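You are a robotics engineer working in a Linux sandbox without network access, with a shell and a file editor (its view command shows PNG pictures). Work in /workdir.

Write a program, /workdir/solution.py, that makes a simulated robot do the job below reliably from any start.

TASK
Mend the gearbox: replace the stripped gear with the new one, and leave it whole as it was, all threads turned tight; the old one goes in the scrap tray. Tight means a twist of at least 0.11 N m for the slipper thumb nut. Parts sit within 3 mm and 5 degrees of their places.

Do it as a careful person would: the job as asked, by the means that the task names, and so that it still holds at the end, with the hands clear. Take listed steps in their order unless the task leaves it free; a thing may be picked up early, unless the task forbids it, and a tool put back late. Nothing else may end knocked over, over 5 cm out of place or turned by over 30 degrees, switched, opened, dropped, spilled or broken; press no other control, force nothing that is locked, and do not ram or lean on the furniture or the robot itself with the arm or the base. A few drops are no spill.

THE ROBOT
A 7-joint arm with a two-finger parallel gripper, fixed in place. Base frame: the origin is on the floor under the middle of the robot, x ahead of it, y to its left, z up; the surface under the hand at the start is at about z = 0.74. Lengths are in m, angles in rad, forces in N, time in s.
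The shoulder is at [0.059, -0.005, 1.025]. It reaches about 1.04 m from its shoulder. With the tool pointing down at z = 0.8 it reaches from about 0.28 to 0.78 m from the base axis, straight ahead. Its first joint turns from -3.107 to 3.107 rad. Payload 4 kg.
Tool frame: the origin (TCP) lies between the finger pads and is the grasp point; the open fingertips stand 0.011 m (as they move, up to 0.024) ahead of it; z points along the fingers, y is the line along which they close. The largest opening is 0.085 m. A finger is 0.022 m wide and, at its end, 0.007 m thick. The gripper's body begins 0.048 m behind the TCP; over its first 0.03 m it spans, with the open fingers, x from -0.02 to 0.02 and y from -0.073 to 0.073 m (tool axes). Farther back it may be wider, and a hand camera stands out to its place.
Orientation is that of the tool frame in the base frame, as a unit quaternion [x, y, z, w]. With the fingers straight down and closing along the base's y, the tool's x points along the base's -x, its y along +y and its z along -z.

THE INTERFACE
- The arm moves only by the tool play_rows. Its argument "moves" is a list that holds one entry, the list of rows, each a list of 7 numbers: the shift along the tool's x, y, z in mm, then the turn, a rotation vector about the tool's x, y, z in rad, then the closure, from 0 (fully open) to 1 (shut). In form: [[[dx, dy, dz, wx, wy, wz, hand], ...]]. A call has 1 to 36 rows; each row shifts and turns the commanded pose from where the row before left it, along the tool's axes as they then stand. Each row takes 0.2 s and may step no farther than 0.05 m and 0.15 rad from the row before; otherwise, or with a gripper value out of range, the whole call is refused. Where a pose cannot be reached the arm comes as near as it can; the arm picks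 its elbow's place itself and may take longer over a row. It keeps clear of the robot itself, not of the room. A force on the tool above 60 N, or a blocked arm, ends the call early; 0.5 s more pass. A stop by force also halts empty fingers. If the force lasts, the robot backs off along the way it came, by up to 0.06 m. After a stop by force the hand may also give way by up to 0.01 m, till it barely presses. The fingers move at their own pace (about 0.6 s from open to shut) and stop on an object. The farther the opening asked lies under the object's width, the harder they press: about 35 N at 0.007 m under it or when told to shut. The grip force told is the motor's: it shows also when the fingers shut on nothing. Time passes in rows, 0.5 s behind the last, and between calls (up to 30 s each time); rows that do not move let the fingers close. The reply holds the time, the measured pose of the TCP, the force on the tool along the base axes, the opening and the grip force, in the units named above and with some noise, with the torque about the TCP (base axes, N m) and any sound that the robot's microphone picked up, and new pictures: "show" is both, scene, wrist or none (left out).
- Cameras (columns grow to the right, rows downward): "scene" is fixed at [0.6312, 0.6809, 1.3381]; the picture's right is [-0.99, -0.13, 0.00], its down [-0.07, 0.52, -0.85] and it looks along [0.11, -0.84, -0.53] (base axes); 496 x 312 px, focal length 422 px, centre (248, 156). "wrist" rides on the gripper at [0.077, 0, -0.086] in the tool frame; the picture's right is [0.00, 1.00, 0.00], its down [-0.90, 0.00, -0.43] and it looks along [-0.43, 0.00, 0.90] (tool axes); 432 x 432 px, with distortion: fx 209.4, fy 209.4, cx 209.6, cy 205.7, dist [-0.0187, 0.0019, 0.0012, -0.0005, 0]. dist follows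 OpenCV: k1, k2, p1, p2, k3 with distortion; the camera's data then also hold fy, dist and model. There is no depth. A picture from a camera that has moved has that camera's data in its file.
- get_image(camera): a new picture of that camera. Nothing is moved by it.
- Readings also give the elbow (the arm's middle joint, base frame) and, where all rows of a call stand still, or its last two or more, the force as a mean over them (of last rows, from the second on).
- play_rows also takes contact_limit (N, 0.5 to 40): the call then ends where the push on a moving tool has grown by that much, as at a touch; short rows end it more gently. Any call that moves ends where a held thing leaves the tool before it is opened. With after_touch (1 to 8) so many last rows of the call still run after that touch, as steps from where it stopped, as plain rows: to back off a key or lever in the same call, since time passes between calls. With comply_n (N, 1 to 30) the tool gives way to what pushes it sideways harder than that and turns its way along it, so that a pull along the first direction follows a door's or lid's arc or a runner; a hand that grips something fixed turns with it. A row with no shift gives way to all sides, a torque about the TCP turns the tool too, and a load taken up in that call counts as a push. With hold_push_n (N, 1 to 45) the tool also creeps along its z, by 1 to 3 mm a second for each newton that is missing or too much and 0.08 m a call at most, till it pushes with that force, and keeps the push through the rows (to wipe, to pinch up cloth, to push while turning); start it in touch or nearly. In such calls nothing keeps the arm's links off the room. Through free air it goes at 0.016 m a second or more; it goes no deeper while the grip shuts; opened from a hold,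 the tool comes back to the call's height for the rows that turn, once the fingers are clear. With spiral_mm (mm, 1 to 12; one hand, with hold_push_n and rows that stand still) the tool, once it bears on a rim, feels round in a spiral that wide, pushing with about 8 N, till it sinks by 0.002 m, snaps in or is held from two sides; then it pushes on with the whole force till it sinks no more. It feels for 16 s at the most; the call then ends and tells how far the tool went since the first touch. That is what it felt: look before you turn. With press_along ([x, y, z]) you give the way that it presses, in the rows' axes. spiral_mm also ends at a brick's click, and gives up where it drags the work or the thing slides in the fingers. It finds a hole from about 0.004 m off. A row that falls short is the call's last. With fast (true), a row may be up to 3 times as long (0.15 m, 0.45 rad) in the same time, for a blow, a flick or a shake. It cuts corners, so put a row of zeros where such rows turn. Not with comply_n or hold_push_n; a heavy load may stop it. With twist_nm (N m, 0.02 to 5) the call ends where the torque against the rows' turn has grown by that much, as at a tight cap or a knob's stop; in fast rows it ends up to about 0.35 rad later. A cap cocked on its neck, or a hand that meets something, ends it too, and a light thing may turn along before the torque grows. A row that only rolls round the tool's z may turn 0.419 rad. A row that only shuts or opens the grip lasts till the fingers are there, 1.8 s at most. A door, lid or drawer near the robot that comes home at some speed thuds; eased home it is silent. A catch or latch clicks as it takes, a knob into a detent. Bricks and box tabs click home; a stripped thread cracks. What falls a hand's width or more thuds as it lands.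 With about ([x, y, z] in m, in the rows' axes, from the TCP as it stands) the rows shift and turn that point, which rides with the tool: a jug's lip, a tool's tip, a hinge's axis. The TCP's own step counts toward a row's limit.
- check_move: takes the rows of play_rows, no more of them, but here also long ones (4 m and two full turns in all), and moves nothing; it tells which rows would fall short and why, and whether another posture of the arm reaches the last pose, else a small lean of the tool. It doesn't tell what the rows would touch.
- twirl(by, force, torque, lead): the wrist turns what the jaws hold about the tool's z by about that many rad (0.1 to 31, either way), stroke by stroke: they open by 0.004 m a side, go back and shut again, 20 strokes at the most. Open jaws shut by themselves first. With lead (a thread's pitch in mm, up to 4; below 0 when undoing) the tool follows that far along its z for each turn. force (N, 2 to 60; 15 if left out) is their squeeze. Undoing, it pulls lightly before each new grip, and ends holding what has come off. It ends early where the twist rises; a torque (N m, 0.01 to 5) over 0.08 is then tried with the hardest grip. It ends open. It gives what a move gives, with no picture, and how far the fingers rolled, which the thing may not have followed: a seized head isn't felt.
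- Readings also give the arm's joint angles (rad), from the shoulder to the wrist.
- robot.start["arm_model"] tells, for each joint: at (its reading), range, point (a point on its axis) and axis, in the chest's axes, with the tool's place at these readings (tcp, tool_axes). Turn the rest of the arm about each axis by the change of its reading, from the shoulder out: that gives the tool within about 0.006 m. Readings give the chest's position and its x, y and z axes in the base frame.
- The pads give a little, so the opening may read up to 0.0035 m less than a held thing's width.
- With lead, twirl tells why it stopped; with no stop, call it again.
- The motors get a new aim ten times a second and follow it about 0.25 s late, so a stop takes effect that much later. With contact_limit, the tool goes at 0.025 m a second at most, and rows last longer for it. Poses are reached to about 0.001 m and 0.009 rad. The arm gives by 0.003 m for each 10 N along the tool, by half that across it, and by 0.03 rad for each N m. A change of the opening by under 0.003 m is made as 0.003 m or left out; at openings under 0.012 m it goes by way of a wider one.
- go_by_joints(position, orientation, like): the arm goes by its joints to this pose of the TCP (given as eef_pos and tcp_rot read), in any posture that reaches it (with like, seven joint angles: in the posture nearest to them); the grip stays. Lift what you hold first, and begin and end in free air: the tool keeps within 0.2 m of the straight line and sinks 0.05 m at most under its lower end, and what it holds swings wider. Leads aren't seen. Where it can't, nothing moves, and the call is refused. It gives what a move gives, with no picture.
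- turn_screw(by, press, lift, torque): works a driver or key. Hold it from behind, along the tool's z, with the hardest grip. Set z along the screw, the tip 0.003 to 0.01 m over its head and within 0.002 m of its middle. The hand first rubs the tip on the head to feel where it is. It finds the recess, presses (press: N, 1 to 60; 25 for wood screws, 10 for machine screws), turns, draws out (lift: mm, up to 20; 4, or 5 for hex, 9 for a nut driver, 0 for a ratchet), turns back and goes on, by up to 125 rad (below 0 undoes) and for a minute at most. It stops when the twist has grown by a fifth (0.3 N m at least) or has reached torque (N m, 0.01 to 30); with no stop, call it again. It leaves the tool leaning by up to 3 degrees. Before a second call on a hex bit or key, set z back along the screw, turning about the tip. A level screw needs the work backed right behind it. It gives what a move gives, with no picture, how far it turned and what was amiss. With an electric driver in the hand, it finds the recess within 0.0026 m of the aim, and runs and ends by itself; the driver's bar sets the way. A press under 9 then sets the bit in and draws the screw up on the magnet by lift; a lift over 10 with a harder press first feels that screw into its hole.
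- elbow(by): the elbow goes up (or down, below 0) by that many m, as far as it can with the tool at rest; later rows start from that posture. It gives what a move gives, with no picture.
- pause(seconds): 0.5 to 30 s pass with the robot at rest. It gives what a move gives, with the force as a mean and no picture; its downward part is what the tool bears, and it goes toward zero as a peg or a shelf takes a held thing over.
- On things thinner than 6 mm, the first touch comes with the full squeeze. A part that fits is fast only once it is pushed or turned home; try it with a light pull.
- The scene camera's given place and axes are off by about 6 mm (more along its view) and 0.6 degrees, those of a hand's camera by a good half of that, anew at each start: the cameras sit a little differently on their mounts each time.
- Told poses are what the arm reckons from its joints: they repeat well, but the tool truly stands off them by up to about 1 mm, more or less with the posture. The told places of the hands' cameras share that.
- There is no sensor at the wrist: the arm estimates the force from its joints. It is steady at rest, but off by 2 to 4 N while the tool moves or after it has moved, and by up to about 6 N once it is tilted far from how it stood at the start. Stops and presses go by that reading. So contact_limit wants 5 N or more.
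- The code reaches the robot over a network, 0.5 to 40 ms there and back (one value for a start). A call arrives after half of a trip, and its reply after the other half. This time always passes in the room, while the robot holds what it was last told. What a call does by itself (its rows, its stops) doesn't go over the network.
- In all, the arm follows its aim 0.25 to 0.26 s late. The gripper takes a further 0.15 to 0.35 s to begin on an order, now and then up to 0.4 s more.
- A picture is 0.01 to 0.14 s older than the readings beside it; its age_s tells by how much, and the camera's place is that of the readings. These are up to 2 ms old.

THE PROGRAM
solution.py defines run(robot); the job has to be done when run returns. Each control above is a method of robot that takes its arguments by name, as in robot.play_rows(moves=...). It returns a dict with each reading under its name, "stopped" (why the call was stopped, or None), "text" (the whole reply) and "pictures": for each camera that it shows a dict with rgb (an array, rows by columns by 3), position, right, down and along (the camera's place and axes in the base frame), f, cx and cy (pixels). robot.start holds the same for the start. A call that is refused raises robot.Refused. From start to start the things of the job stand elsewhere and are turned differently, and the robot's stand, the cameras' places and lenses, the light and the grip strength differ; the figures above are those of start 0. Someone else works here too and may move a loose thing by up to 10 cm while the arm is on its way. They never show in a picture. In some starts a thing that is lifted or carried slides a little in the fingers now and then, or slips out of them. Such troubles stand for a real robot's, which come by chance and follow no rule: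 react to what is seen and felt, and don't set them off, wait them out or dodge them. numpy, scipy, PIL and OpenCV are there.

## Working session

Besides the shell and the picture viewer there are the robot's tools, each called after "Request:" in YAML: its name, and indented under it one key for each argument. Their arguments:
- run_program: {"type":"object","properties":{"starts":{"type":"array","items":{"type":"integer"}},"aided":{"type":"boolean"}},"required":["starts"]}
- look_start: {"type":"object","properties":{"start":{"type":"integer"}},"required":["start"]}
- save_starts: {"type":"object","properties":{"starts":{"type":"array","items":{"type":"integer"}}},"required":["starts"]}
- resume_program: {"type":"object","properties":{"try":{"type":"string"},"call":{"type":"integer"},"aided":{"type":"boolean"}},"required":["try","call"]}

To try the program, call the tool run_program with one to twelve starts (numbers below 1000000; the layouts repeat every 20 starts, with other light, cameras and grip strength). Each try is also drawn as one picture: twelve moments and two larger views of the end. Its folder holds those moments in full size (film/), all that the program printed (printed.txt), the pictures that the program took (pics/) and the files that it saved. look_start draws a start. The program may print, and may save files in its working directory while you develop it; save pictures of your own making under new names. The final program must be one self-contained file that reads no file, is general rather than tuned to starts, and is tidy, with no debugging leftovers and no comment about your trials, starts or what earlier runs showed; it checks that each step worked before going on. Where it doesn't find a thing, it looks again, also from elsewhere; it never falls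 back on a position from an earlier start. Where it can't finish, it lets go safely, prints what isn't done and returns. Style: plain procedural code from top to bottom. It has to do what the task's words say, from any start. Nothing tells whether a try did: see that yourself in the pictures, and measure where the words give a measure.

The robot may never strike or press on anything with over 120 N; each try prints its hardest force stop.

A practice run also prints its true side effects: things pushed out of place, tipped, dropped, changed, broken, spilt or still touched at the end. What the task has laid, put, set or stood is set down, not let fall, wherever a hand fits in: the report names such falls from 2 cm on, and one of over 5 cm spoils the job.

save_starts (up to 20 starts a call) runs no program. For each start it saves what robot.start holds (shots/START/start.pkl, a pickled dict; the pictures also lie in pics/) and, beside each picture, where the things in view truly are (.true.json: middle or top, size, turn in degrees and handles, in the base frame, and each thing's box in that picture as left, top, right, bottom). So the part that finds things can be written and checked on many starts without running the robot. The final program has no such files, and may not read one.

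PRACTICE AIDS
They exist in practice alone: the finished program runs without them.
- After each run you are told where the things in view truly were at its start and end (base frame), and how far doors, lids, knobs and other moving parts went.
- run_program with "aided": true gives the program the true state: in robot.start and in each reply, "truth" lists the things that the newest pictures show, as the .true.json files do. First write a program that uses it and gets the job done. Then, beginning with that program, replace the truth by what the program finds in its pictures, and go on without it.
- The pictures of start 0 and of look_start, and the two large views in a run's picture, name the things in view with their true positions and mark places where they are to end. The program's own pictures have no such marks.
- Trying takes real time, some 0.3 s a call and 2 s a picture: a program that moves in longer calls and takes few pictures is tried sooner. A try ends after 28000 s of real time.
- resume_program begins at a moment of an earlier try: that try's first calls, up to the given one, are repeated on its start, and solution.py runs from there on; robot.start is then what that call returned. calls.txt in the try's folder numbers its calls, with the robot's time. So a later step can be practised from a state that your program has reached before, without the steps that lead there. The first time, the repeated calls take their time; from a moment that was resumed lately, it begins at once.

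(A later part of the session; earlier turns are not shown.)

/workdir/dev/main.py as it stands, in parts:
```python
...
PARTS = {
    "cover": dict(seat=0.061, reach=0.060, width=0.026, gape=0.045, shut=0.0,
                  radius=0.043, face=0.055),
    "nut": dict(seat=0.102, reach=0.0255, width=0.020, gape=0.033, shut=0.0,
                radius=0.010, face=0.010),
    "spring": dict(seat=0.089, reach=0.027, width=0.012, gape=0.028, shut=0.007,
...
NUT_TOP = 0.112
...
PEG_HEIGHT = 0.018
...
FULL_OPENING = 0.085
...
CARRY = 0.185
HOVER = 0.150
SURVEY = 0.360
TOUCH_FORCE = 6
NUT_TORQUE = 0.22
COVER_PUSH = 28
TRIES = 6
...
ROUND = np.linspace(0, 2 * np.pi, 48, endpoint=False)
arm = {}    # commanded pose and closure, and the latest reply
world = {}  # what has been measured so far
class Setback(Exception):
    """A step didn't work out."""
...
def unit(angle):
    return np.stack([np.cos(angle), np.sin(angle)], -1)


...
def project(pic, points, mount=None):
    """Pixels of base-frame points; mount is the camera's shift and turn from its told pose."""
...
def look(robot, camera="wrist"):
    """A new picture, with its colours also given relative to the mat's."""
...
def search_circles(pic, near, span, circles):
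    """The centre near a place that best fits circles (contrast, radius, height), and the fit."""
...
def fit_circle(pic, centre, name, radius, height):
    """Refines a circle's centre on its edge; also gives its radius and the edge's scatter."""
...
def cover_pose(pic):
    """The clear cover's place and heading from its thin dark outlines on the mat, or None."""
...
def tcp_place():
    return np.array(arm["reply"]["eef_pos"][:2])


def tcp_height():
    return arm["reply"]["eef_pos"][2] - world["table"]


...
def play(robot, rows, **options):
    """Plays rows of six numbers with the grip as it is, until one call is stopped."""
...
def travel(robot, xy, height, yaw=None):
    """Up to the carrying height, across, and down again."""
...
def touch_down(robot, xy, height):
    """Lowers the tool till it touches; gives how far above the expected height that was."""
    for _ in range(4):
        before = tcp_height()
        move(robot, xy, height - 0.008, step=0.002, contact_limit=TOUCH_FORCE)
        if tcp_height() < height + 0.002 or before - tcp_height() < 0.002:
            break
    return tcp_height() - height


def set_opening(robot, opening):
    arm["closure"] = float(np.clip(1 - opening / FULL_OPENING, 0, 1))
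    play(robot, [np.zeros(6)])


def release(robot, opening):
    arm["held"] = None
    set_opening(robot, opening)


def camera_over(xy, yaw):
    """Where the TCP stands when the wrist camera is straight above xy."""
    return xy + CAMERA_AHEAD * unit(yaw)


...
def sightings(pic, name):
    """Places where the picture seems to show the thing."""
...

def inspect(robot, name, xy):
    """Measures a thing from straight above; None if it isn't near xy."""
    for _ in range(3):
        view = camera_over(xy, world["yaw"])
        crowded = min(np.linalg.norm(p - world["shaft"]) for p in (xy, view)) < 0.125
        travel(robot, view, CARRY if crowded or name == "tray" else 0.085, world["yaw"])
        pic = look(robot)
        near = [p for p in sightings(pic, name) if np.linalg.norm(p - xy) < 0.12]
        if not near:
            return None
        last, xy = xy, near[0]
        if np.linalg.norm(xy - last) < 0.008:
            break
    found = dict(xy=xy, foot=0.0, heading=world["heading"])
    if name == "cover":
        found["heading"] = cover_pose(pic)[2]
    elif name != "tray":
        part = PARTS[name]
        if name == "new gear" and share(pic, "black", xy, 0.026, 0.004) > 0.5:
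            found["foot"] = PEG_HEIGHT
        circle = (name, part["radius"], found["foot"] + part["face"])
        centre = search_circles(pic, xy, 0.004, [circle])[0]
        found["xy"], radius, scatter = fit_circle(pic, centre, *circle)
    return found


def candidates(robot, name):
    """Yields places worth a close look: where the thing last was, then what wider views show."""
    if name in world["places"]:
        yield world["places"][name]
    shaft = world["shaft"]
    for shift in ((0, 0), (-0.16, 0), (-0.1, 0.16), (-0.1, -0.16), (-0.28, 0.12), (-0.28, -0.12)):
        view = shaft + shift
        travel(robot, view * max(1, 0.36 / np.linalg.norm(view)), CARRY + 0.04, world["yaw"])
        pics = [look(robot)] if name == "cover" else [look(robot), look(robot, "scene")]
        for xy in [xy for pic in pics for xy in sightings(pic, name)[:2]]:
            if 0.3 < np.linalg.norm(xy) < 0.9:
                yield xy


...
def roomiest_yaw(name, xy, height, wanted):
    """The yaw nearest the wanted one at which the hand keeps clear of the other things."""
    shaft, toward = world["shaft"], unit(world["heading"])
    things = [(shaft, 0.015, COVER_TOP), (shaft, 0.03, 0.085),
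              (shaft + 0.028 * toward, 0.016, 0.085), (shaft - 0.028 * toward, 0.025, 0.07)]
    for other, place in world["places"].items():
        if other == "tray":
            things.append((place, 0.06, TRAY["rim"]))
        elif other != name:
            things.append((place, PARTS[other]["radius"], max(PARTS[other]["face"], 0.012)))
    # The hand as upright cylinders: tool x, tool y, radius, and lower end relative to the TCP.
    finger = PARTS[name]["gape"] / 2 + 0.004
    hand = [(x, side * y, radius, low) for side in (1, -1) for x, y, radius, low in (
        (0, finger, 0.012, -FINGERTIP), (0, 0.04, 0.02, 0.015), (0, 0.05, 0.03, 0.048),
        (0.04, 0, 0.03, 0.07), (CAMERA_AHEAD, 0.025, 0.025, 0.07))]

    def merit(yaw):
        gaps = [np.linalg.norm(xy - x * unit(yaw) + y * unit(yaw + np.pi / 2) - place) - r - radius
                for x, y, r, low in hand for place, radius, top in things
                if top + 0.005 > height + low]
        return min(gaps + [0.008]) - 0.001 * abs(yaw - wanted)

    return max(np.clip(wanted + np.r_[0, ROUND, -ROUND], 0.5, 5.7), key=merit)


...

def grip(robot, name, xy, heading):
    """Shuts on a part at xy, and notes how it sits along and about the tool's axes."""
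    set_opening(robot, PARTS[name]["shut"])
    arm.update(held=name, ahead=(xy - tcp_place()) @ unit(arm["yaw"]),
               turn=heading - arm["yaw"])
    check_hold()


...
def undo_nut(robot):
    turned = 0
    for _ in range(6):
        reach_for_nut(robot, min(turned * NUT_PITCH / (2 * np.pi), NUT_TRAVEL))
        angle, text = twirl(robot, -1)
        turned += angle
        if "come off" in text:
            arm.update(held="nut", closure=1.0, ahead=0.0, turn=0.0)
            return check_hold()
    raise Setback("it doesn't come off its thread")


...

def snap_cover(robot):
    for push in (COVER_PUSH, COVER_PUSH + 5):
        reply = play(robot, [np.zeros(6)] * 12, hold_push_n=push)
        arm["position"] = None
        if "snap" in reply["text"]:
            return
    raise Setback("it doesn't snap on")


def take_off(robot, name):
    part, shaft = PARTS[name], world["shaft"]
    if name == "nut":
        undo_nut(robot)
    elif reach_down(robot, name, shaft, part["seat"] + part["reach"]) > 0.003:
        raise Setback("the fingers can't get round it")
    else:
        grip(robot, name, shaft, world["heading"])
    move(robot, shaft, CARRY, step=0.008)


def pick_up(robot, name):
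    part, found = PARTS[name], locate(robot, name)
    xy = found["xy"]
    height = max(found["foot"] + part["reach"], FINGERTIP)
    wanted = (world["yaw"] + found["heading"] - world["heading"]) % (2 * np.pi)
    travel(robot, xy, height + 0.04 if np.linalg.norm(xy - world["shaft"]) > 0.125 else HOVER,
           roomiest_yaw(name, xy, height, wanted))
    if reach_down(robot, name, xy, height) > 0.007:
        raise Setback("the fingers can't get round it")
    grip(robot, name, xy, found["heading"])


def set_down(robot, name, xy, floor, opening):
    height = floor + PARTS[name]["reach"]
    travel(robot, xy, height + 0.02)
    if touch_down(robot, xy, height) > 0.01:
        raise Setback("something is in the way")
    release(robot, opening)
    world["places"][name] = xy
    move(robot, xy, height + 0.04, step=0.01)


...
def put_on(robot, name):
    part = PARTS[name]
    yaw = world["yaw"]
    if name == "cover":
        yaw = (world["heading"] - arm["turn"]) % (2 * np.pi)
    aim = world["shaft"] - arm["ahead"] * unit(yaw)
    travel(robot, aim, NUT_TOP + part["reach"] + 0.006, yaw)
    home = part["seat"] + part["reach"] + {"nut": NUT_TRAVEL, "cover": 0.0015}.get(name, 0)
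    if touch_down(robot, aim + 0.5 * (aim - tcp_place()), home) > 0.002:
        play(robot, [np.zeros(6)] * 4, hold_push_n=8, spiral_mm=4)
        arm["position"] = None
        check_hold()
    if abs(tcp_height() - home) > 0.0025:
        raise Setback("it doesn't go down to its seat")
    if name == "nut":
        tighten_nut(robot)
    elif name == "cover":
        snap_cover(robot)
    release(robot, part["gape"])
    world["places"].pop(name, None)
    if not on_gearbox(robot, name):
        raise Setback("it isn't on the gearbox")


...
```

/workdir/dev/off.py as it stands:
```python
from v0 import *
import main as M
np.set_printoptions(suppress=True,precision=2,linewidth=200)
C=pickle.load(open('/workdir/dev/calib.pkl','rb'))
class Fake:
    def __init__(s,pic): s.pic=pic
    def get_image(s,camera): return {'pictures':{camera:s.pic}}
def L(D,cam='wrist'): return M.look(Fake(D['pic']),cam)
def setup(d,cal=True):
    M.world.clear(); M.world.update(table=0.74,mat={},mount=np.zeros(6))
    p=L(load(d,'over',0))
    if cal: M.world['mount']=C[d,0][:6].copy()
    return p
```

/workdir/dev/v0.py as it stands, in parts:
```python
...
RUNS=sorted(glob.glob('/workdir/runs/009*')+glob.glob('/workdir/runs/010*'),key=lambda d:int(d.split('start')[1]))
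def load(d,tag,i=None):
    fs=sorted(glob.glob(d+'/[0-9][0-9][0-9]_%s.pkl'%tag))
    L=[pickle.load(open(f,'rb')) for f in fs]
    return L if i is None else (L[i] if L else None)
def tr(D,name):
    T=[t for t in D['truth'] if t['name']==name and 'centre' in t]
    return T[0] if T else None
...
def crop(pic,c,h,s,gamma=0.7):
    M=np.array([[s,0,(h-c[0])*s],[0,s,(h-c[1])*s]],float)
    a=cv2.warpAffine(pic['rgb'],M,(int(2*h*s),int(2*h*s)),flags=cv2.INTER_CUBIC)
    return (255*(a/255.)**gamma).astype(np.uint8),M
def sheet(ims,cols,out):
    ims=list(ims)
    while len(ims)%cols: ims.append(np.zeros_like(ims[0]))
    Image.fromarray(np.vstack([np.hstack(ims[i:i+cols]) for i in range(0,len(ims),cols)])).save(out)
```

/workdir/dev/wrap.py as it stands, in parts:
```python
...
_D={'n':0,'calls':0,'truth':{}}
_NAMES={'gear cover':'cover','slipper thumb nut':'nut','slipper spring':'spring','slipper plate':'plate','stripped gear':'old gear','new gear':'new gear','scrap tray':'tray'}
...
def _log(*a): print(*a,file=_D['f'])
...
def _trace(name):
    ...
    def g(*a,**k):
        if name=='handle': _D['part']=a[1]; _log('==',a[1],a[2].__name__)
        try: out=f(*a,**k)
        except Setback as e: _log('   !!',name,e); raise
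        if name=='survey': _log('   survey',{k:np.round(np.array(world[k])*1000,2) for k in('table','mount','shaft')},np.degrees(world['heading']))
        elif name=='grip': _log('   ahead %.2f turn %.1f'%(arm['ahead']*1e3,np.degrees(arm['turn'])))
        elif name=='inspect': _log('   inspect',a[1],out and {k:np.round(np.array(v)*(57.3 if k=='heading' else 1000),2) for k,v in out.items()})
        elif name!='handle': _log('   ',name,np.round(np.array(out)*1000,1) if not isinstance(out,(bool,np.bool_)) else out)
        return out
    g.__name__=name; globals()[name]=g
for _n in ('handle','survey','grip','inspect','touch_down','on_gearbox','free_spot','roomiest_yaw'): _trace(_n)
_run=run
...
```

View /workdir/m1.png

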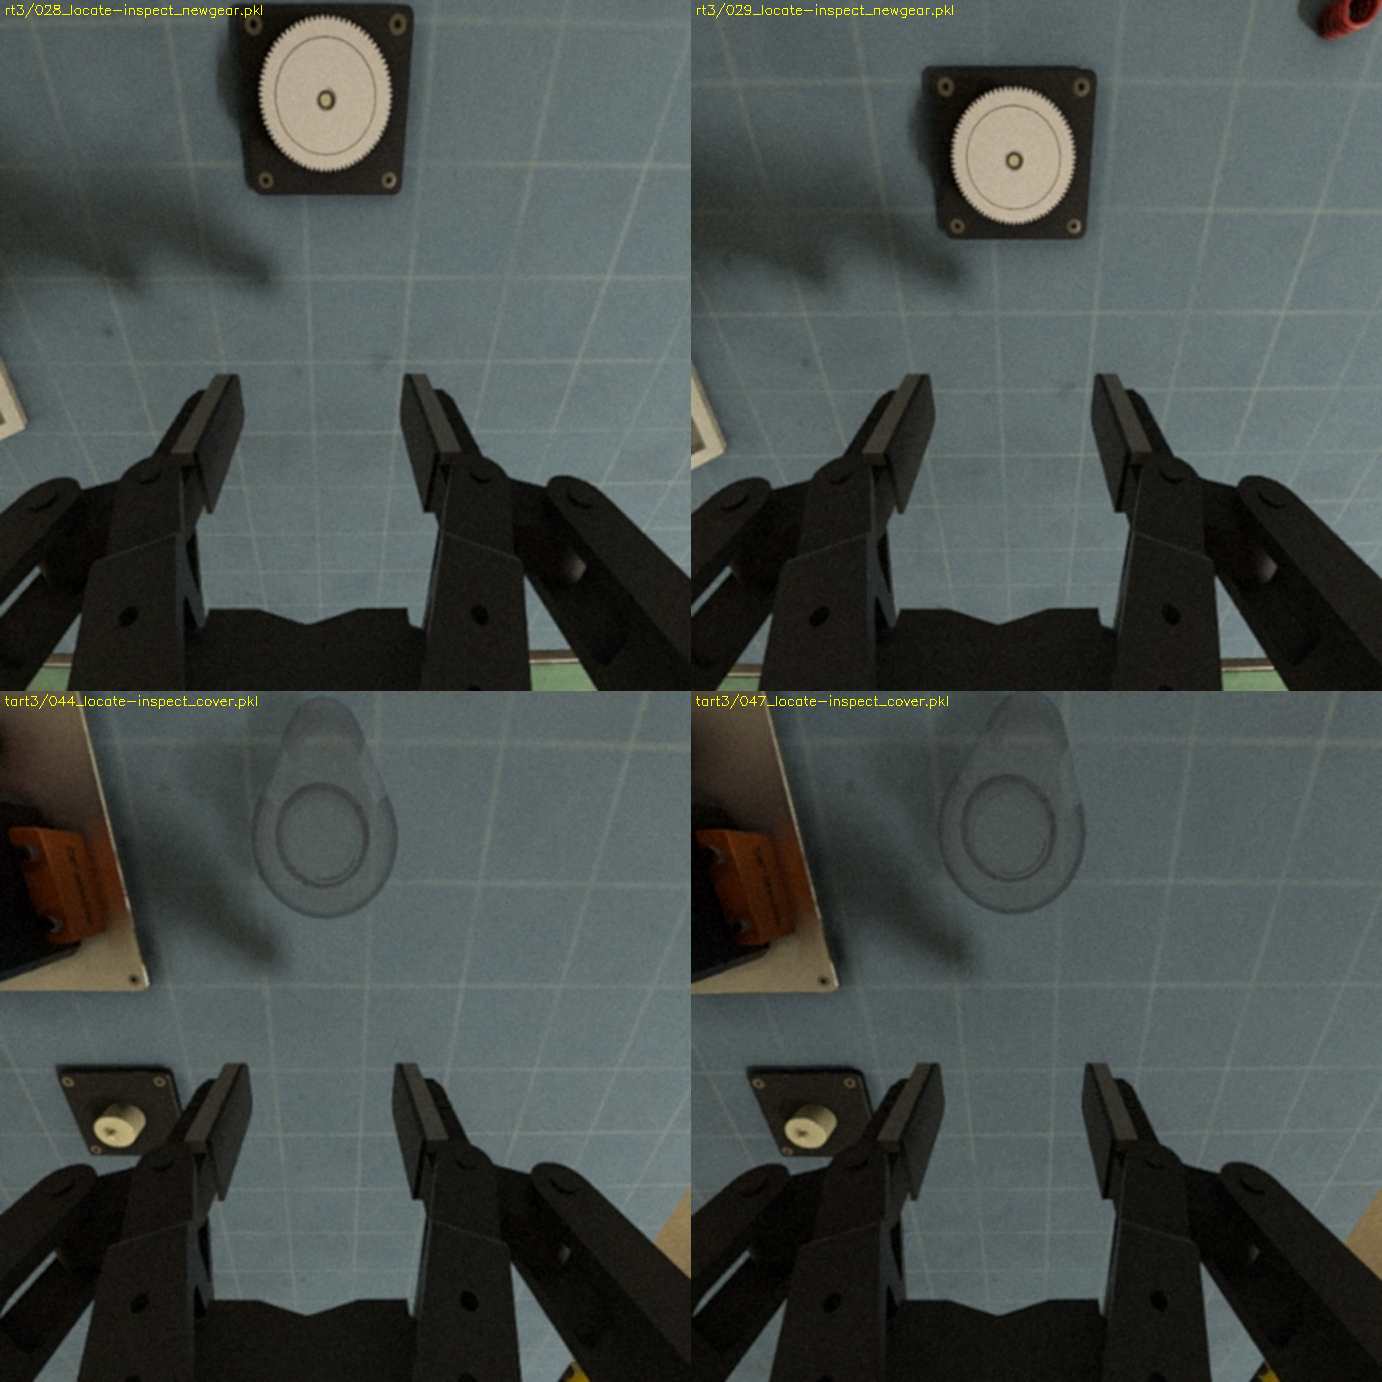

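```bash
cd /workdir/dev; cat > t9.py <<'E'
from off import *
ims=[]
def show(p,c,h=75):
    out=[]
    t=p['tones']
    for a in (t[...,0]*900+128,t[...,1]*900+128,t[...,2]*300+160):
        q=dict(rgb=np.clip(np.dstack([a]*3),0,255).astype(np.uint8))
        out.append(crop(q,c,h,2,1)[0])
    return [crop(dict(rgb=p['rgb'].astype(np.uint8)),c,h,2)[0]]+out
d='/workdir/runs/011_start3'
D=pickle.load(open(glob.glob(d+'/047_*')[0],'rb')); M.world.update(D['world'])
ims+=show(L(D),(203,75))
D=pickle.load(open(glob.glob(d+'/045_*')[0],'rb')); 
ims+=show(L(D),(209,200))
for d in RUNS[:3]:
    setup(d); D=load(d,'cover_near',0); p=L(D)
    c=M.project(p,np.array(tr(D,'gear cover')['centre']))
    ims+=show(p,c)
sheet(ims,4,'/workdir/m1.png')
E
python t9.py; ls ../runs/010_start4 | grep cover
```

```text
011_cover_gripped.pkl
012_cover_up.pkl
013_cover_held.pkl
014_cover_park.pkl
070_cover_far.pkl
071_cover_near.pkl
072_cover_open.pkl
073_cover_gripped.pkl
074_cover_lifted.pkl
075_cover_over.pkl
076_cover_done.pkl
```

View /workdir/m1.png

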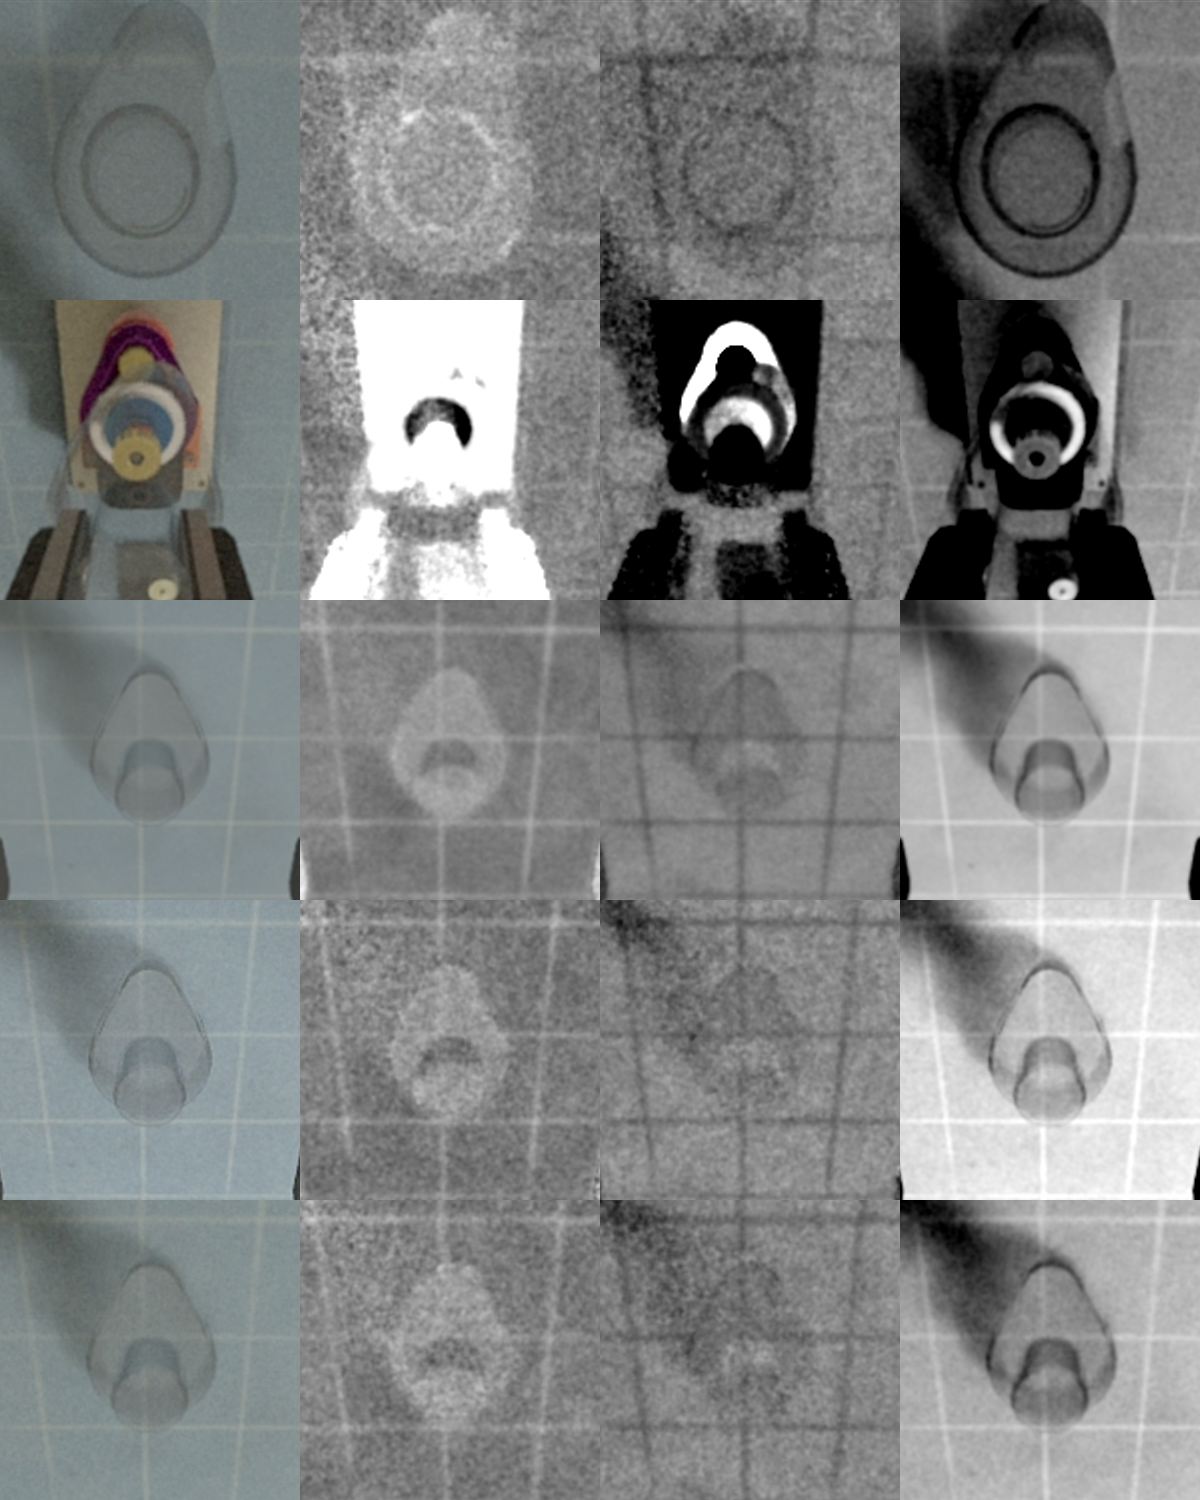

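```bash
cd /workdir; cat > dev/mkexp.py <<'E'
"""usage: mkexp.py TRY PICNUM expfile : builds solution.py that resumes with the world of that picture"""
import sys,glob,pickle,numpy as np
np.set_printoptions(precision=8)
d,n,exp=sys.argv[1:4]
D=pickle.load(open(glob.glob('/workdir/runs/%s/%03d_*.pkl'%(d,int(n)))[0],'rb'))
w=repr(D['world']).replace('array(','np.array(').replace('dtype=float32','dtype=np.float32')
s=open('/workdir/dev/main.py').read()+open('/workdir/dev/wrap.py').read()
s+='''
def truth(robot,name):
    r=robot.get_image(camera='wrist')
    return [(t['centre'],t['yaw'],t['tilt']) for t in r['truth'] if 'centre' in t and _NAMES.get(t['name'])==name]
def _run(robot):
    world.update(%s)
    R=Rotation.from_quat(robot.start['tcp_rot']).as_matrix()
    arm.update(reply=robot.start,closure=float(np.clip(1-robot.start['opening']/FULL_OPENING,0,1)),held=None,position=None,yaw=np.arctan2(-R[1,0],-R[0,0])%%(2*np.pi),shoulder=np.array([.06,0,1.025]),length=.735,hand=.3095)
    exp(robot)
'''%w
open('/workdir/solution.py','w').write(s+open(exp).read())
E
cat > dev/x1.py <<'E'
def exp(robot):
    for err in (0,4,6,-4,-6,8):
        travel(robot,world['shaft'],HOVER,world['yaw'])
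        y0=truth(robot,'cover'); 
        take_off(robot,'cover')
        y1=truth(robot,'cover')[0][1]
        yaw=world['yaw']+np.radians(err-90-y1)
        travel(robot,world['shaft'],NUT_TOP+.066,yaw)
        h=touch_down(robot,world['shaft'],.1225)
        y2=truth(robot,'cover')
        r=play(robot,[np.zeros(6)]*12,hold_push_n=28); arm['position']=None
        release(robot,.045)
        travel(robot,world['shaft'],HOVER,world['yaw'])
        print(err,'touch %.1f'%(h*1e3),y2,'snap' in r['text'],r['eef_pos'][2],truth(robot,'cover'))
E
python dev/mkexp.py 011_start3 57 dev/x1.py; python -c "import solution"; tail -3 runs/011_start3/calls.txt
```

```text
445 1164.7 s play_rows
446 1167.6 s play_rows
447 1168.7 s play_rows
```

Request:
resume_program:
  try: "011_start3"
  call: 443
  aided: true

```text
start 3: the program ran to its end; ended at 1322 s after 98 calls; force stops 0; side effects: none; picture: runs/012_start3/film.png
truly, at the start (base frame, m): new gear middle [0.725, 0.105, 0.761], turned -90.0 degrees; slipper plate middle [0.74, -0.05, 0.823], turned -90.0 degrees; slipper thumb nut middle [0.74, -0.05, 0.847], turned -90.0 degrees; gear cover middle [0.74, -0.058, 0.828], turned -90.0 degrees; stripped gear middle [0.74, -0.05, 0.815], turned -90.0 degrees; scrap tray top [0.73, -0.235, 0.744], turned -90.0 degrees
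truly, at the end (base frame, m): new gear middle [0.74, -0.05, 0.815], turned -90.0 degrees; slipper plate middle [0.74, -0.05, 0.823], turned -90.0 degrees; slipper spring middle [0.739, -0.051, 0.835], turned -90.0 degrees; slipper thumb nut middle [0.74, -0.05, 0.847], turned 98.0 degrees; gear cover middle [0.741, -0.057, 0.83], turned -83.0 degrees; stripped gear middle [0.732, -0.235, 0.747], turned -90.0 degrees; scrap tray middle [0.73, -0.235, 0.754], turned -90.0 degrees; leaflet middle [0.99, 0.05, 0.873], turned -94.0 degrees
0 touch 0.6 [([0.74, -0.058, 0.83], -90.0, 0)] True 0.8613 [([0.74, -0.058, 0.828], -90.0, 0)]
4 touch 0.9 [([0.74, -0.058, 0.83], -86.0, 0)] True 0.8612 [([0.74, -0.058, 0.828], -86.0, 0)]
6 touch 0.8 [([0.741, -0.057, 0.83], -84.0, 1)] False 0.8618 [([0.741, -0.057, 0.83], -85.0, 2)]
-4 touch -0.9 [([0.74, -0.057, 0.83], -94.0, 1)] True 0.8596 [([0.74, -0.058, 0.828], -93.0, 0)]
-6 touch 1.2 [([0.739, -0.058, 0.83], -96.0, 1)] False 0.8626 [([0.74, -0.058, 0.83], -93.0, 0)]
8 touch -0.2 [([0.741, -0.058, 0.831], -82.0, 0)] False 0.8608 [([0.741, -0.057, 0.83], -83.0, 2)]
```

```bash
cd /workdir; python - <<'E'
s=open('dev/main.py').read()
a=s.index('def inspect(robot'); b=s.index('def candidates(')
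s=s[:a]+'''def view_from(robot, place, xy, height, yaw):
    """A picture of xy with the TCP at that place, from higher up where the gearbox is near."""
    crowded = min(np.linalg.norm(p - world["shaft"]) for p in (place, xy)) < CLEARANCE
    travel(robot, place, CARRY if crowded else height, yaw)
    return look(robot)


def inspect_cover(robot, xy):
    """Measures the cover from beyond its nose, where its walls show as sharp lines."""
    heading = world["heading"]
    for _ in range(4):
        yaw = np.clip((heading + np.pi) % (2 * np.pi), *YAW_RANGE)
        pose = cover_pose(view_from(robot, xy, xy, 0.11, yaw))
        if pose is None:
            return None
        settled = np.linalg.norm(pose[:2] - xy) < 0.005 and np.cos(pose[2] - heading) > 0.99
        xy, heading = pose[:2], pose[2]
        if settled:
            return dict(xy=xy, foot=0.0, heading=heading)
    return None


def inspect(robot, name, xy):
    """Measures a thing from straight above; None if it isn't near xy."""
    if name == "cover":
        return inspect_cover(robot, xy)
    for _ in range(3):
        height = CARRY if name == "tray" else 0.085
        pic = view_from(robot, camera_over(xy, world["yaw"]), xy, height, world["yaw"])
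        near = [p for p in sightings(pic, name) if np.linalg.norm(p - xy) < 0.12]
        if not near:
            return None
        last, xy = xy, near[0]
        if np.linalg.norm(xy - last) < 0.008:
            break
    if name == "tray":
        return dict(xy=xy)
    # The apparent size tells whether the new gear is still up on its peg.
    part, fits = PARTS[name], []
    for foot in (0.0, PEG_HEIGHT) if name == "new gear" else (0.0,):
        circle = (name, part["radius"], foot + part["face"])
        centre, radius, scatter = fit_circle(pic, search_circles(pic, xy, 0.005, [circle])[0], *circle)
        fits.append(dict(xy=centre, foot=foot, heading=world["heading"],
                         misfit=abs(radius - part["radius"]) + scatter))
    return min(fits, key=lambda fit: fit["misfit"])


'''+s[b:]
s=s.replace("SURVEY = 0.360\n","SURVEY = 0.360\nCLEARANCE = 0.125\nYAW_RANGE = (0.5, 5.7)\n")
s=s.replace("np.r_[0, ROUND, -ROUND], 0.5, 5.7)","np.r_[0, ROUND, -ROUND], *YAW_RANGE)")
s=s.replace("""> 0.125 else HOVER""","""> CLEARANCE else HOVER""")
s=s.replace('''def grip(robot, name, xy, heading):
    """Shuts on a part at xy, and notes how it sits along and about the tool's axes."""
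    set_opening(robot, PARTS[name]["shut"])
    arm.update(held=name, ahead=(xy - tcp_place()) @ unit(arm["yaw"]),
               turn=heading - arm["yaw"])''','''def grip(robot, name, xy, foot, heading):
    """Shuts on a part, and notes how it sits along and about the tool's axes."""
    set_opening(robot, PARTS[name]["shut"])
    arm.update(held=name, ahead=(xy - tcp_place()) @ unit(arm["yaw"]), reach=tcp_height() - foot,
               turn=heading - arm["yaw"])''')
s=s.replace('''arm.update(held="nut", closure=1.0, ahead=0.0, turn=0.0)''','''arm.update(held="nut", closure=1.0, ahead=0.0, reach=PARTS["nut"]["reach"], turn=0.0)''')
s=s.replace('''grip(robot, name, shaft, world["heading"])''','''grip(robot, name, shaft, part["seat"], world["heading"])''')
s=s.replace('''grip(robot, name, xy, found["heading"])''','''grip(robot, name, xy, found["foot"], found["heading"])''')
s=s.replace('''    height = floor + PARTS[name]["reach"]
    travel''','''    height = floor + arm["reach"]
    travel''')
s=s.replace('''NUT_TOP + part["reach"] + 0.006, yaw)
    home = part["seat"] + part["reach"] +''','''NUT_TOP + arm["reach"] + 0.006, yaw)
    home = part["seat"] + arm["reach"] +''')
s=s.replace("height - 0.008, step=0.002","height - 0.012, step=0.002")
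a=s.index('def snap_cover'); b=s.index('def take_off(')
s=s[:a]+'''def snap_cover(robot):
    reply = play(robot, [np.zeros(6)] * 15, hold_push_n=COVER_PUSH)
    arm["position"] = None
    if "snap" not in reply["text"]:
        raise Setback("it doesn't snap on")


'''+s[b:]
s=s.replace("COVER_PUSH = 28","COVER_PUSH = 29")
open('dev/main.py','w').write(s)
E
cat dev/main.py dev/wrap.py > solution.py; python -c "import solution"
```

```text
(no output)
```

Request:
run_program:
  starts: [0,4,8,9,10,14,18,21]
  aided: true

```text
start 0: the program ran to its end; ended at 840 s after 281 calls; force stops 0; side effects: none; picture: runs/013_start0/film.png
truly, at the start (base frame, m): new gear middle [0.725, 0.155, 0.761], turned -90.0 degrees; slipper plate middle [0.74, 0.0, 0.823], turned -90.0 degrees; slipper thumb nut middle [0.74, 0.0, 0.847], turned -90.0 degrees; gear cover middle [0.74, -0.008, 0.828], turned -90.0 degrees; stripped gear middle [0.74, 0.0, 0.815], turned -90.0 degrees; scrap tray top [0.73, -0.185, 0.744], turned -90.0 degrees; scrap tray middle [0.73, -0.185, 0.754], turned -90.0 degrees
truly, at the end (base frame, m): new gear middle [0.74, 0.0, 0.815], turned -90.0 degrees; slipper plate middle [0.74, 0.0, 0.823], turned -90.0 degrees; slipper thumb nut middle [0.74, 0.0, 0.847], turned 97.0 degrees; gear cover middle [0.74, -0.008, 0.828], turned -89.0 degrees; stripped gear middle [0.732, -0.185, 0.747], turned -90.0 degrees; scrap tray top [0.73, -0.185, 0.744], turned -90.0 degrees; scrap tray middle [0.73, -0.185, 0.754], turned -90.0 degrees
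The gearbox is mended.

start 4: the program ran to its end; ended at 857 s after 300 calls; force stops 0; side effects: none; picture: runs/013_start4/film.png
truly, at the start (base frame, m): new gear middle [0.725, 0.155, 0.761], turned -90.0 degrees; slipper plate middle [0.74, 0.0, 0.823], turned -90.0 degrees; slipper thumb nut middle [0.74, 0.0, 0.847], turned -90.0 degrees; gear cover middle [0.74, -0.008, 0.828], turned -90.0 degrees; stripped gear middle [0.74, 0.0, 0.815], turned -90.0 degrees; scrap tray top [0.73, -0.185, 0.744], turned -90.0 degrees; scrap tray middle [0.73, -0.185, 0.754], turned -90.0 degrees
truly, at the end (base frame, m): new gear middle [0.74, 0.0, 0.815], turned -90.0 degrees; slipper plate middle [0.74, 0.0, 0.823], turned -90.0 degrees; slipper thumb nut middle [0.74, 0.0, 0.847], turned 102.0 degrees; gear cover middle [0.74, -0.008, 0.828], turned -89.0 degrees; stripped gear middle [0.731, -0.185, 0.747], turned -90.0 degrees; scrap tray top [0.73, -0.185, 0.744], turned -90.0 degrees; scrap tray middle [0.73, -0.185, 0.754], turned -90.0 degrees
nut: it isn't in the fingers
The gearbox is mended.

start 8: the program ran to its end; ended at 831 s after 281 calls; force stops 0; side effects: none; picture: runs/013_start8/film.png
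truly, at the start (base frame, m): new gear middle [0.725, 0.205, 0.761], turned -90.0 degrees; slipper plate middle [0.74, 0.05, 0.823], turned -90.0 degrees; slipper thumb nut middle [0.74, 0.05, 0.847], turned -90.0 degrees; gear cover middle [0.74, 0.042, 0.828], turned -90.0 degrees; stripped gear middle [0.74, 0.05, 0.815], turned -90.0 degrees; scrap tray top [0.635, 0.083, 0.744], turned -84.0 degrees
truly, at the end (base frame, m): new gear middle [0.74, 0.049, 0.815], turned -90.0 degrees; slipper plate middle [0.74, 0.049, 0.823], turned -90.0 degrees; slipper thumb nut middle [0.74, 0.05, 0.847], turned 42.0 degrees; gear cover middle [0.74, 0.042, 0.828], turned -90.0 degrees; stripped gear middle [0.637, 0.083, 0.747], turned -76.0 degrees; scrap tray top [0.635, 0.083, 0.744], turned -84.0 degrees; scrap tray middle [0.635, 0.083, 0.754], turned -84.0 degrees
The gearbox is mended.

start 9: the program ran to its end; ended at 877 s after 309 calls; force stops 0; side effects: none; picture: runs/013_start9/film.png
truly, at the start (base frame, m): new gear middle [0.725, 0.105, 0.761], turned -90.0 degrees; slipper plate middle [0.74, -0.05, 0.823], turned -90.0 degrees; slipper thumb nut middle [0.74, -0.05, 0.847], turned -90.0 degrees; gear cover middle [0.74, -0.058, 0.828], turned -90.0 degrees; stripped gear middle [0.74, -0.05, 0.815], turned -90.0 degrees; scrap tray top [0.73, -0.235, 0.744], turned -90.0 degrees
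truly, at the end (base frame, m): new gear middle [0.74, -0.05, 0.815], turned -90.0 degrees; slipper plate middle [0.74, -0.051, 0.823], turned -90.0 degrees; slipper thumb nut middle [0.74, -0.05, 0.847], turned 102.0 degrees; gear cover middle [0.74, -0.058, 0.828], turned -90.0 degrees; stripped gear middle [0.731, -0.235, 0.747], turned -90.0 degrees; scrap tray top [0.73, -0.235, 0.744], turned -90.0 degrees; scrap tray middle [0.73, -0.235, 0.754], turned -90.0 degrees
nut: it isn't in the fingers
The gearbox is mended.

start 10: the program ran to its end; ended at 910 s after 335 calls; force stops 0; side effects: none; picture: runs/013_start10/film.png
truly, at the start (base frame, m): new gear middle [0.575, 0.155, 0.761], turned -90.0 degrees; slipper plate middle [0.59, 0.0, 0.823], turned -90.0 degrees; slipper thumb nut middle [0.59, 0.0, 0.847], turned -90.0 degrees; gear cover middle [0.59, -0.008, 0.828], turned -90.0 degrees; stripped gear middle [0.59, 0.0, 0.815], turned -90.0 degrees; scrap tray top [0.58, -0.185, 0.744], turned -90.0 degrees; scrap tray middle [0.58, -0.185, 0.754], turned -90.0 degrees; leaflet middle [0.797, -0.091, 0.873], turned -75.0 degrees
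truly, at the end (base frame, m): new gear middle [0.59, 0.0, 0.815], turned -90.0 degrees; slipper plate middle [0.59, 0.0, 0.823], turned -90.0 degrees; slipper spring middle [0.59, 0.0, 0.835], turned -90.0 degrees; slipper thumb nut middle [0.59, 0.0, 0.847], turned 98.0 degrees; gear cover middle [0.59, -0.008, 0.828], turned -90.0 degrees; stripped gear middle [0.582, -0.185, 0.747], turned -90.0 degrees; scrap tray top [0.58, -0.185, 0.744], turned -90.0 degrees; scrap tray middle [0.58, -0.185, 0.754], turned -90.0 degrees; leaflet middle [0.797, -0.091, 0.873], turned -75.0 degrees
plate: it isn't in the fingers
plate: it isn't in the fingers
The gearbox is mended.

start 14: the program ran to its end; ended at 848 s after 293 calls; force stops 0; side effects: none; picture: runs/013_start14/film.png
truly, at the start (base frame, m): new gear middle [0.675, 0.205, 0.761], turned -90.0 degrees; slipper plate middle [0.69, 0.05, 0.823], turned -90.0 degrees; slipper thumb nut middle [0.69, 0.05, 0.847], turned -90.0 degrees; gear cover middle [0.69, 0.042, 0.828], turned -90.0 degrees; stripped gear middle [0.69, 0.05, 0.815], turned -90.0 degrees; scrap tray top [0.776, 0.179, 0.744], turned 100.0 degrees; scrap tray middle [0.776, 0.179, 0.754], turned 100.0 degrees
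truly, at the end (base frame, m): new gear middle [0.69, 0.05, 0.815], turned -112.0 degrees; slipper plate middle [0.69, 0.05, 0.823], turned -90.0 degrees; slipper spring middle [0.691, 0.049, 0.835], turned -90.0 degrees; slipper thumb nut middle [0.69, 0.05, 0.847], turned 38.0 degrees; gear cover middle [0.69, 0.042, 0.828], turned -93.0 degrees; stripped gear middle [0.778, 0.179, 0.747], turned -99.0 degrees; scrap tray top [0.776, 0.179, 0.744], turned 100.0 degrees; scrap tray middle [0.776, 0.179, 0.754], turned 100.0 degrees
The gearbox is mended.

start 18: the program ran to its end; ended at 829 s after 282 calls; force stops 0; side effects: none; picture: runs/013_start18/film.png
truly, at the start (base frame, m): new gear middle [0.625, 0.205, 0.761], turned -90.0 degrees; slipper plate middle [0.64, 0.05, 0.823], turned -90.0 degrees; slipper thumb nut middle [0.64, 0.05, 0.847], turned -90.0 degrees; gear cover middle [0.64, 0.042, 0.828], turned -90.0 degrees; stripped gear middle [0.64, 0.05, 0.815], turned -90.0 degrees; scrap tray top [0.63, -0.135, 0.744], turned -90.0 degrees
truly, at the end (base frame, m): new gear middle [0.64, 0.05, 0.815], turned -90.0 degrees; slipper plate middle [0.64, 0.05, 0.823], turned -90.0 degrees; slipper spring middle [0.64, 0.049, 0.835], turned -90.0 degrees; slipper thumb nut middle [0.64, 0.05, 0.847], turned 99.0 degrees; gear cover middle [0.64, 0.042, 0.828], turned -90.0 degrees; stripped gear middle [0.631, -0.135, 0.747], turned -90.0 degrees; scrap tray top [0.63, -0.135, 0.744], turned -90.0 degrees; scrap tray middle [0.63, -0.135, 0.754], turned -90.0 degrees; leaflet middle [0.852, 0.042, 0.873], turned -104.0 degrees
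The gearbox is mended.

start 21: the program ran to its end; ended at 945 s after 337 calls; force stops 0; side effects: none; picture: runs/013_start21/film.png
truly, at the start (base frame, m): new gear middle [0.625, 0.055, 0.761], turned -90.0 degrees; slipper plate middle [0.64, -0.1, 0.823], turned -90.0 degrees; slipper thumb nut middle [0.64, -0.1, 0.847], turned -90.0 degrees; gear cover middle [0.64, -0.108, 0.828], turned -90.0 degrees; stripped gear middle [0.64, -0.1, 0.815], turned -90.0 degrees; scrap tray top [0.63, -0.285, 0.744], turned -90.0 degrees; scrap tray middle [0.63, -0.285, 0.754], turned -90.0 degrees
truly, at the end (base frame, m): new gear middle [0.64, -0.1, 0.815], turned -79.0 degrees; slipper plate middle [0.64, -0.1, 0.823], turned -90.0 degrees; slipper spring middle [0.64, -0.101, 0.835], turned -90.0 degrees; slipper thumb nut middle [0.64, -0.1, 0.847], turned 98.0 degrees; gear cover middle [0.64, -0.108, 0.828], turned -91.0 degrees; stripped gear middle [0.63, -0.286, 0.747], turned -77.0 degrees; scrap tray top [0.63, -0.285, 0.744], turned -90.0 degrees; scrap tray middle [0.63, -0.285, 0.754], turned -90.0 degrees
new gear: it doesn't go down to its seat
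spring: it doesn't go down to its seat
The gearbox is mended.
```

```bash
cd /workdir; cat > dev/sb.sh <<'E'
#!/bin/bash
# setbacks with context: sb.sh runprefix [before] [after]
for d in /workdir/runs/$1*; do echo "##### $d"; 
python3 - "$d" ${2:-4} ${3:-5} <<'P'
import sys,re
d,b,a=sys.argv[1],int(sys.argv[2]),int(sys.argv[3])
L=[l.rstrip() for l in open(d+'/log.txt') if 'on_gearbox>set_opening' not in l and 'reach_down>set_opening' not in l and 'regain_pose>go_by' not in l]
keep=set()
for i,l in enumerate(L):
    if '!!' in l or 'spiral' in l or 'Traceback' in l: keep|=set(range(max(0,i-b),min(len(L),i+a+1)))
last=-1
for i in sorted(keep):
    if i!=last+1: print('...')
    last=i
    print(re.sub(r' Tz \S+| t \S+|np.float64|array|play_rows |\'','',L[i])[:215])
P
done
E
chmod +x dev/sb.sh
python - <<'E'
s=open('/workdir/dev/wrap.py').read()
s=s.replace("'free_spot','roomiest_yaw')","'free_spot','roomiest_yaw','check_hold','put_on','pick_up','take_off','scrap','park')")
s=s.replace("""        except Setback as e: _log('   !!',name,e); raise""","""        except Setback as e:
            if not hasattr(e,'seen'): e.seen=1; _log('   !! #%d'%_D['calls'],name,e,arm['reply']['eef_pos'],arm['reply']['opening'],arm['reply']['grasp_force'],arm['reply']['stopped'],[l for l in arm['reply']['text'].split('\\n') if 'heard' in l])
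            raise""")
s=s.replace("elif name!='handle':","elif out is not None:")
open('/workdir/dev/wrap.py','w').write(s)
E
for s in 4 9 10; do echo "### $s"; grep -n "held thing\|left the\|heard" runs/013_start$s/log.txt | cut -c1-330; done; dev/sb.sh 013_start21
```

```text
### 4
25:#33 play_rows take_off>move  t 52.2 p [0.7403, -0.0009, 0.9247] F [-0.6, -0.5, 0.0] Tz 0.03 o 0.0268 g 38.6 ['heard: pop']
163:#229 play_rows put_on>travel>move  t 546.6 p [0.5953, 0.0968, 0.8055] F [-0.6, 0.6, -0.5] Tz 0.03 o 0.0 g 28.4 ['stopped in row 5: the held thing left the tool; the commanded pose is now the measured one']
208:#291 play_rows put_on>snap_cover {'hold_push_n': 29} t 844.2 p [0.7399, -0.0015, 0.8604] F [-10.4, -0.6, 28.7] Tz 0.11 o 0.0268 g 38.9 ['heard: snap']
### 9
25:#33 play_rows take_off>move  t 60.1 p [0.7407, -0.0517, 0.9246] F [-0.3, -1.2, -0.4] Tz 0.02 o 0.0269 g 44.0 ['heard: pop']
210:#300 play_rows put_on>snap_cover {'hold_push_n': 29} t 864.9 p [0.7407, -0.0527, 0.8613] F [-9.5, -1.4, 28.5] Tz 0.12 o 0.0269 g 43.7 ['heard: snap']
### 10
25:#33 play_rows take_off>move  t 51.6 p [0.5903, -0.0003, 0.925] F [-0.2, -0.2, -1.0] Tz -0.14 o 0.0267 g 32.7 ['heard: pop']
75:#108 play_rows park>set_down>travel>move  t 361.8 p [0.3797, 0.0741, 0.7887] F [-1.2, 0.5, 3.0] Tz 0.12 o 0.0 g 23.6 ['stopped in row 9: the held thing left the tool; the commanded pose is now the measured one']
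89:#129 play_rows park>free_spot>travel>move  t 394.4 p [0.3808, 0.0736, 0.8698] F [-0.9, -0.1, -0.1] Tz 0.0 o 0.0 g 26.6 ['stopped in row 11: the held thing left the tool; the commanded pose is now the measured one']
228:#326 play_rows put_on>snap_cover {'hold_push_n': 29} t 898.1 p [0.5903, -0.0001, 0.8562] F [-8.9, -1.6, 27.1] Tz 0.11 o 0.0267 g 33.0 ['heard: snap']
##### /workdir/runs/013_start21
...
   ahead -0.57 turn -180.0
#164 put_on>touch_down>move {contact_limit: 6} p [0.6393, -0.0987, 0.8602] F [1.3, -0.5, -0.1] o 0.0427 g 40.2 [touch]
#165 put_on>touch_down>move {contact_limit: 6} p [0.6398, -0.0989, 0.8602] F [0.9, -1.4, -0.2] o 0.0427 g 40.7 [touch]
    touch_down 20.5
#166 put_on {hold_push_n: 8, spiral_mm: 4} p [0.6399, -0.0965, 0.8258] F [0.9, -0.7, 1.1] o 0.0427 g 40.6 [the tool went since the first touch: [-0.0003, 0.0023, -0.0343], stopped in row 4: it sank and bears again, 
#170 pic 029 wrist park-free_spot_newgear [new gear [0.64, -0.103, 0.918] -90.0 0]
    free_spot [434.   5.]
#175 park>set_down>touch_down>move {contact_limit: 6} p [0.4342, 0.0048, 0.7624] F [1.2, -0.5, 0.9] o 0.0423 g 38.5 [touch]
    touch_down -5.8
#176 park>set_down>release>set_opening  p [0.4342, 0.0048, 0.7624] F [1.0, -0.6, 0.4] o 0.056 g 0.1
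```

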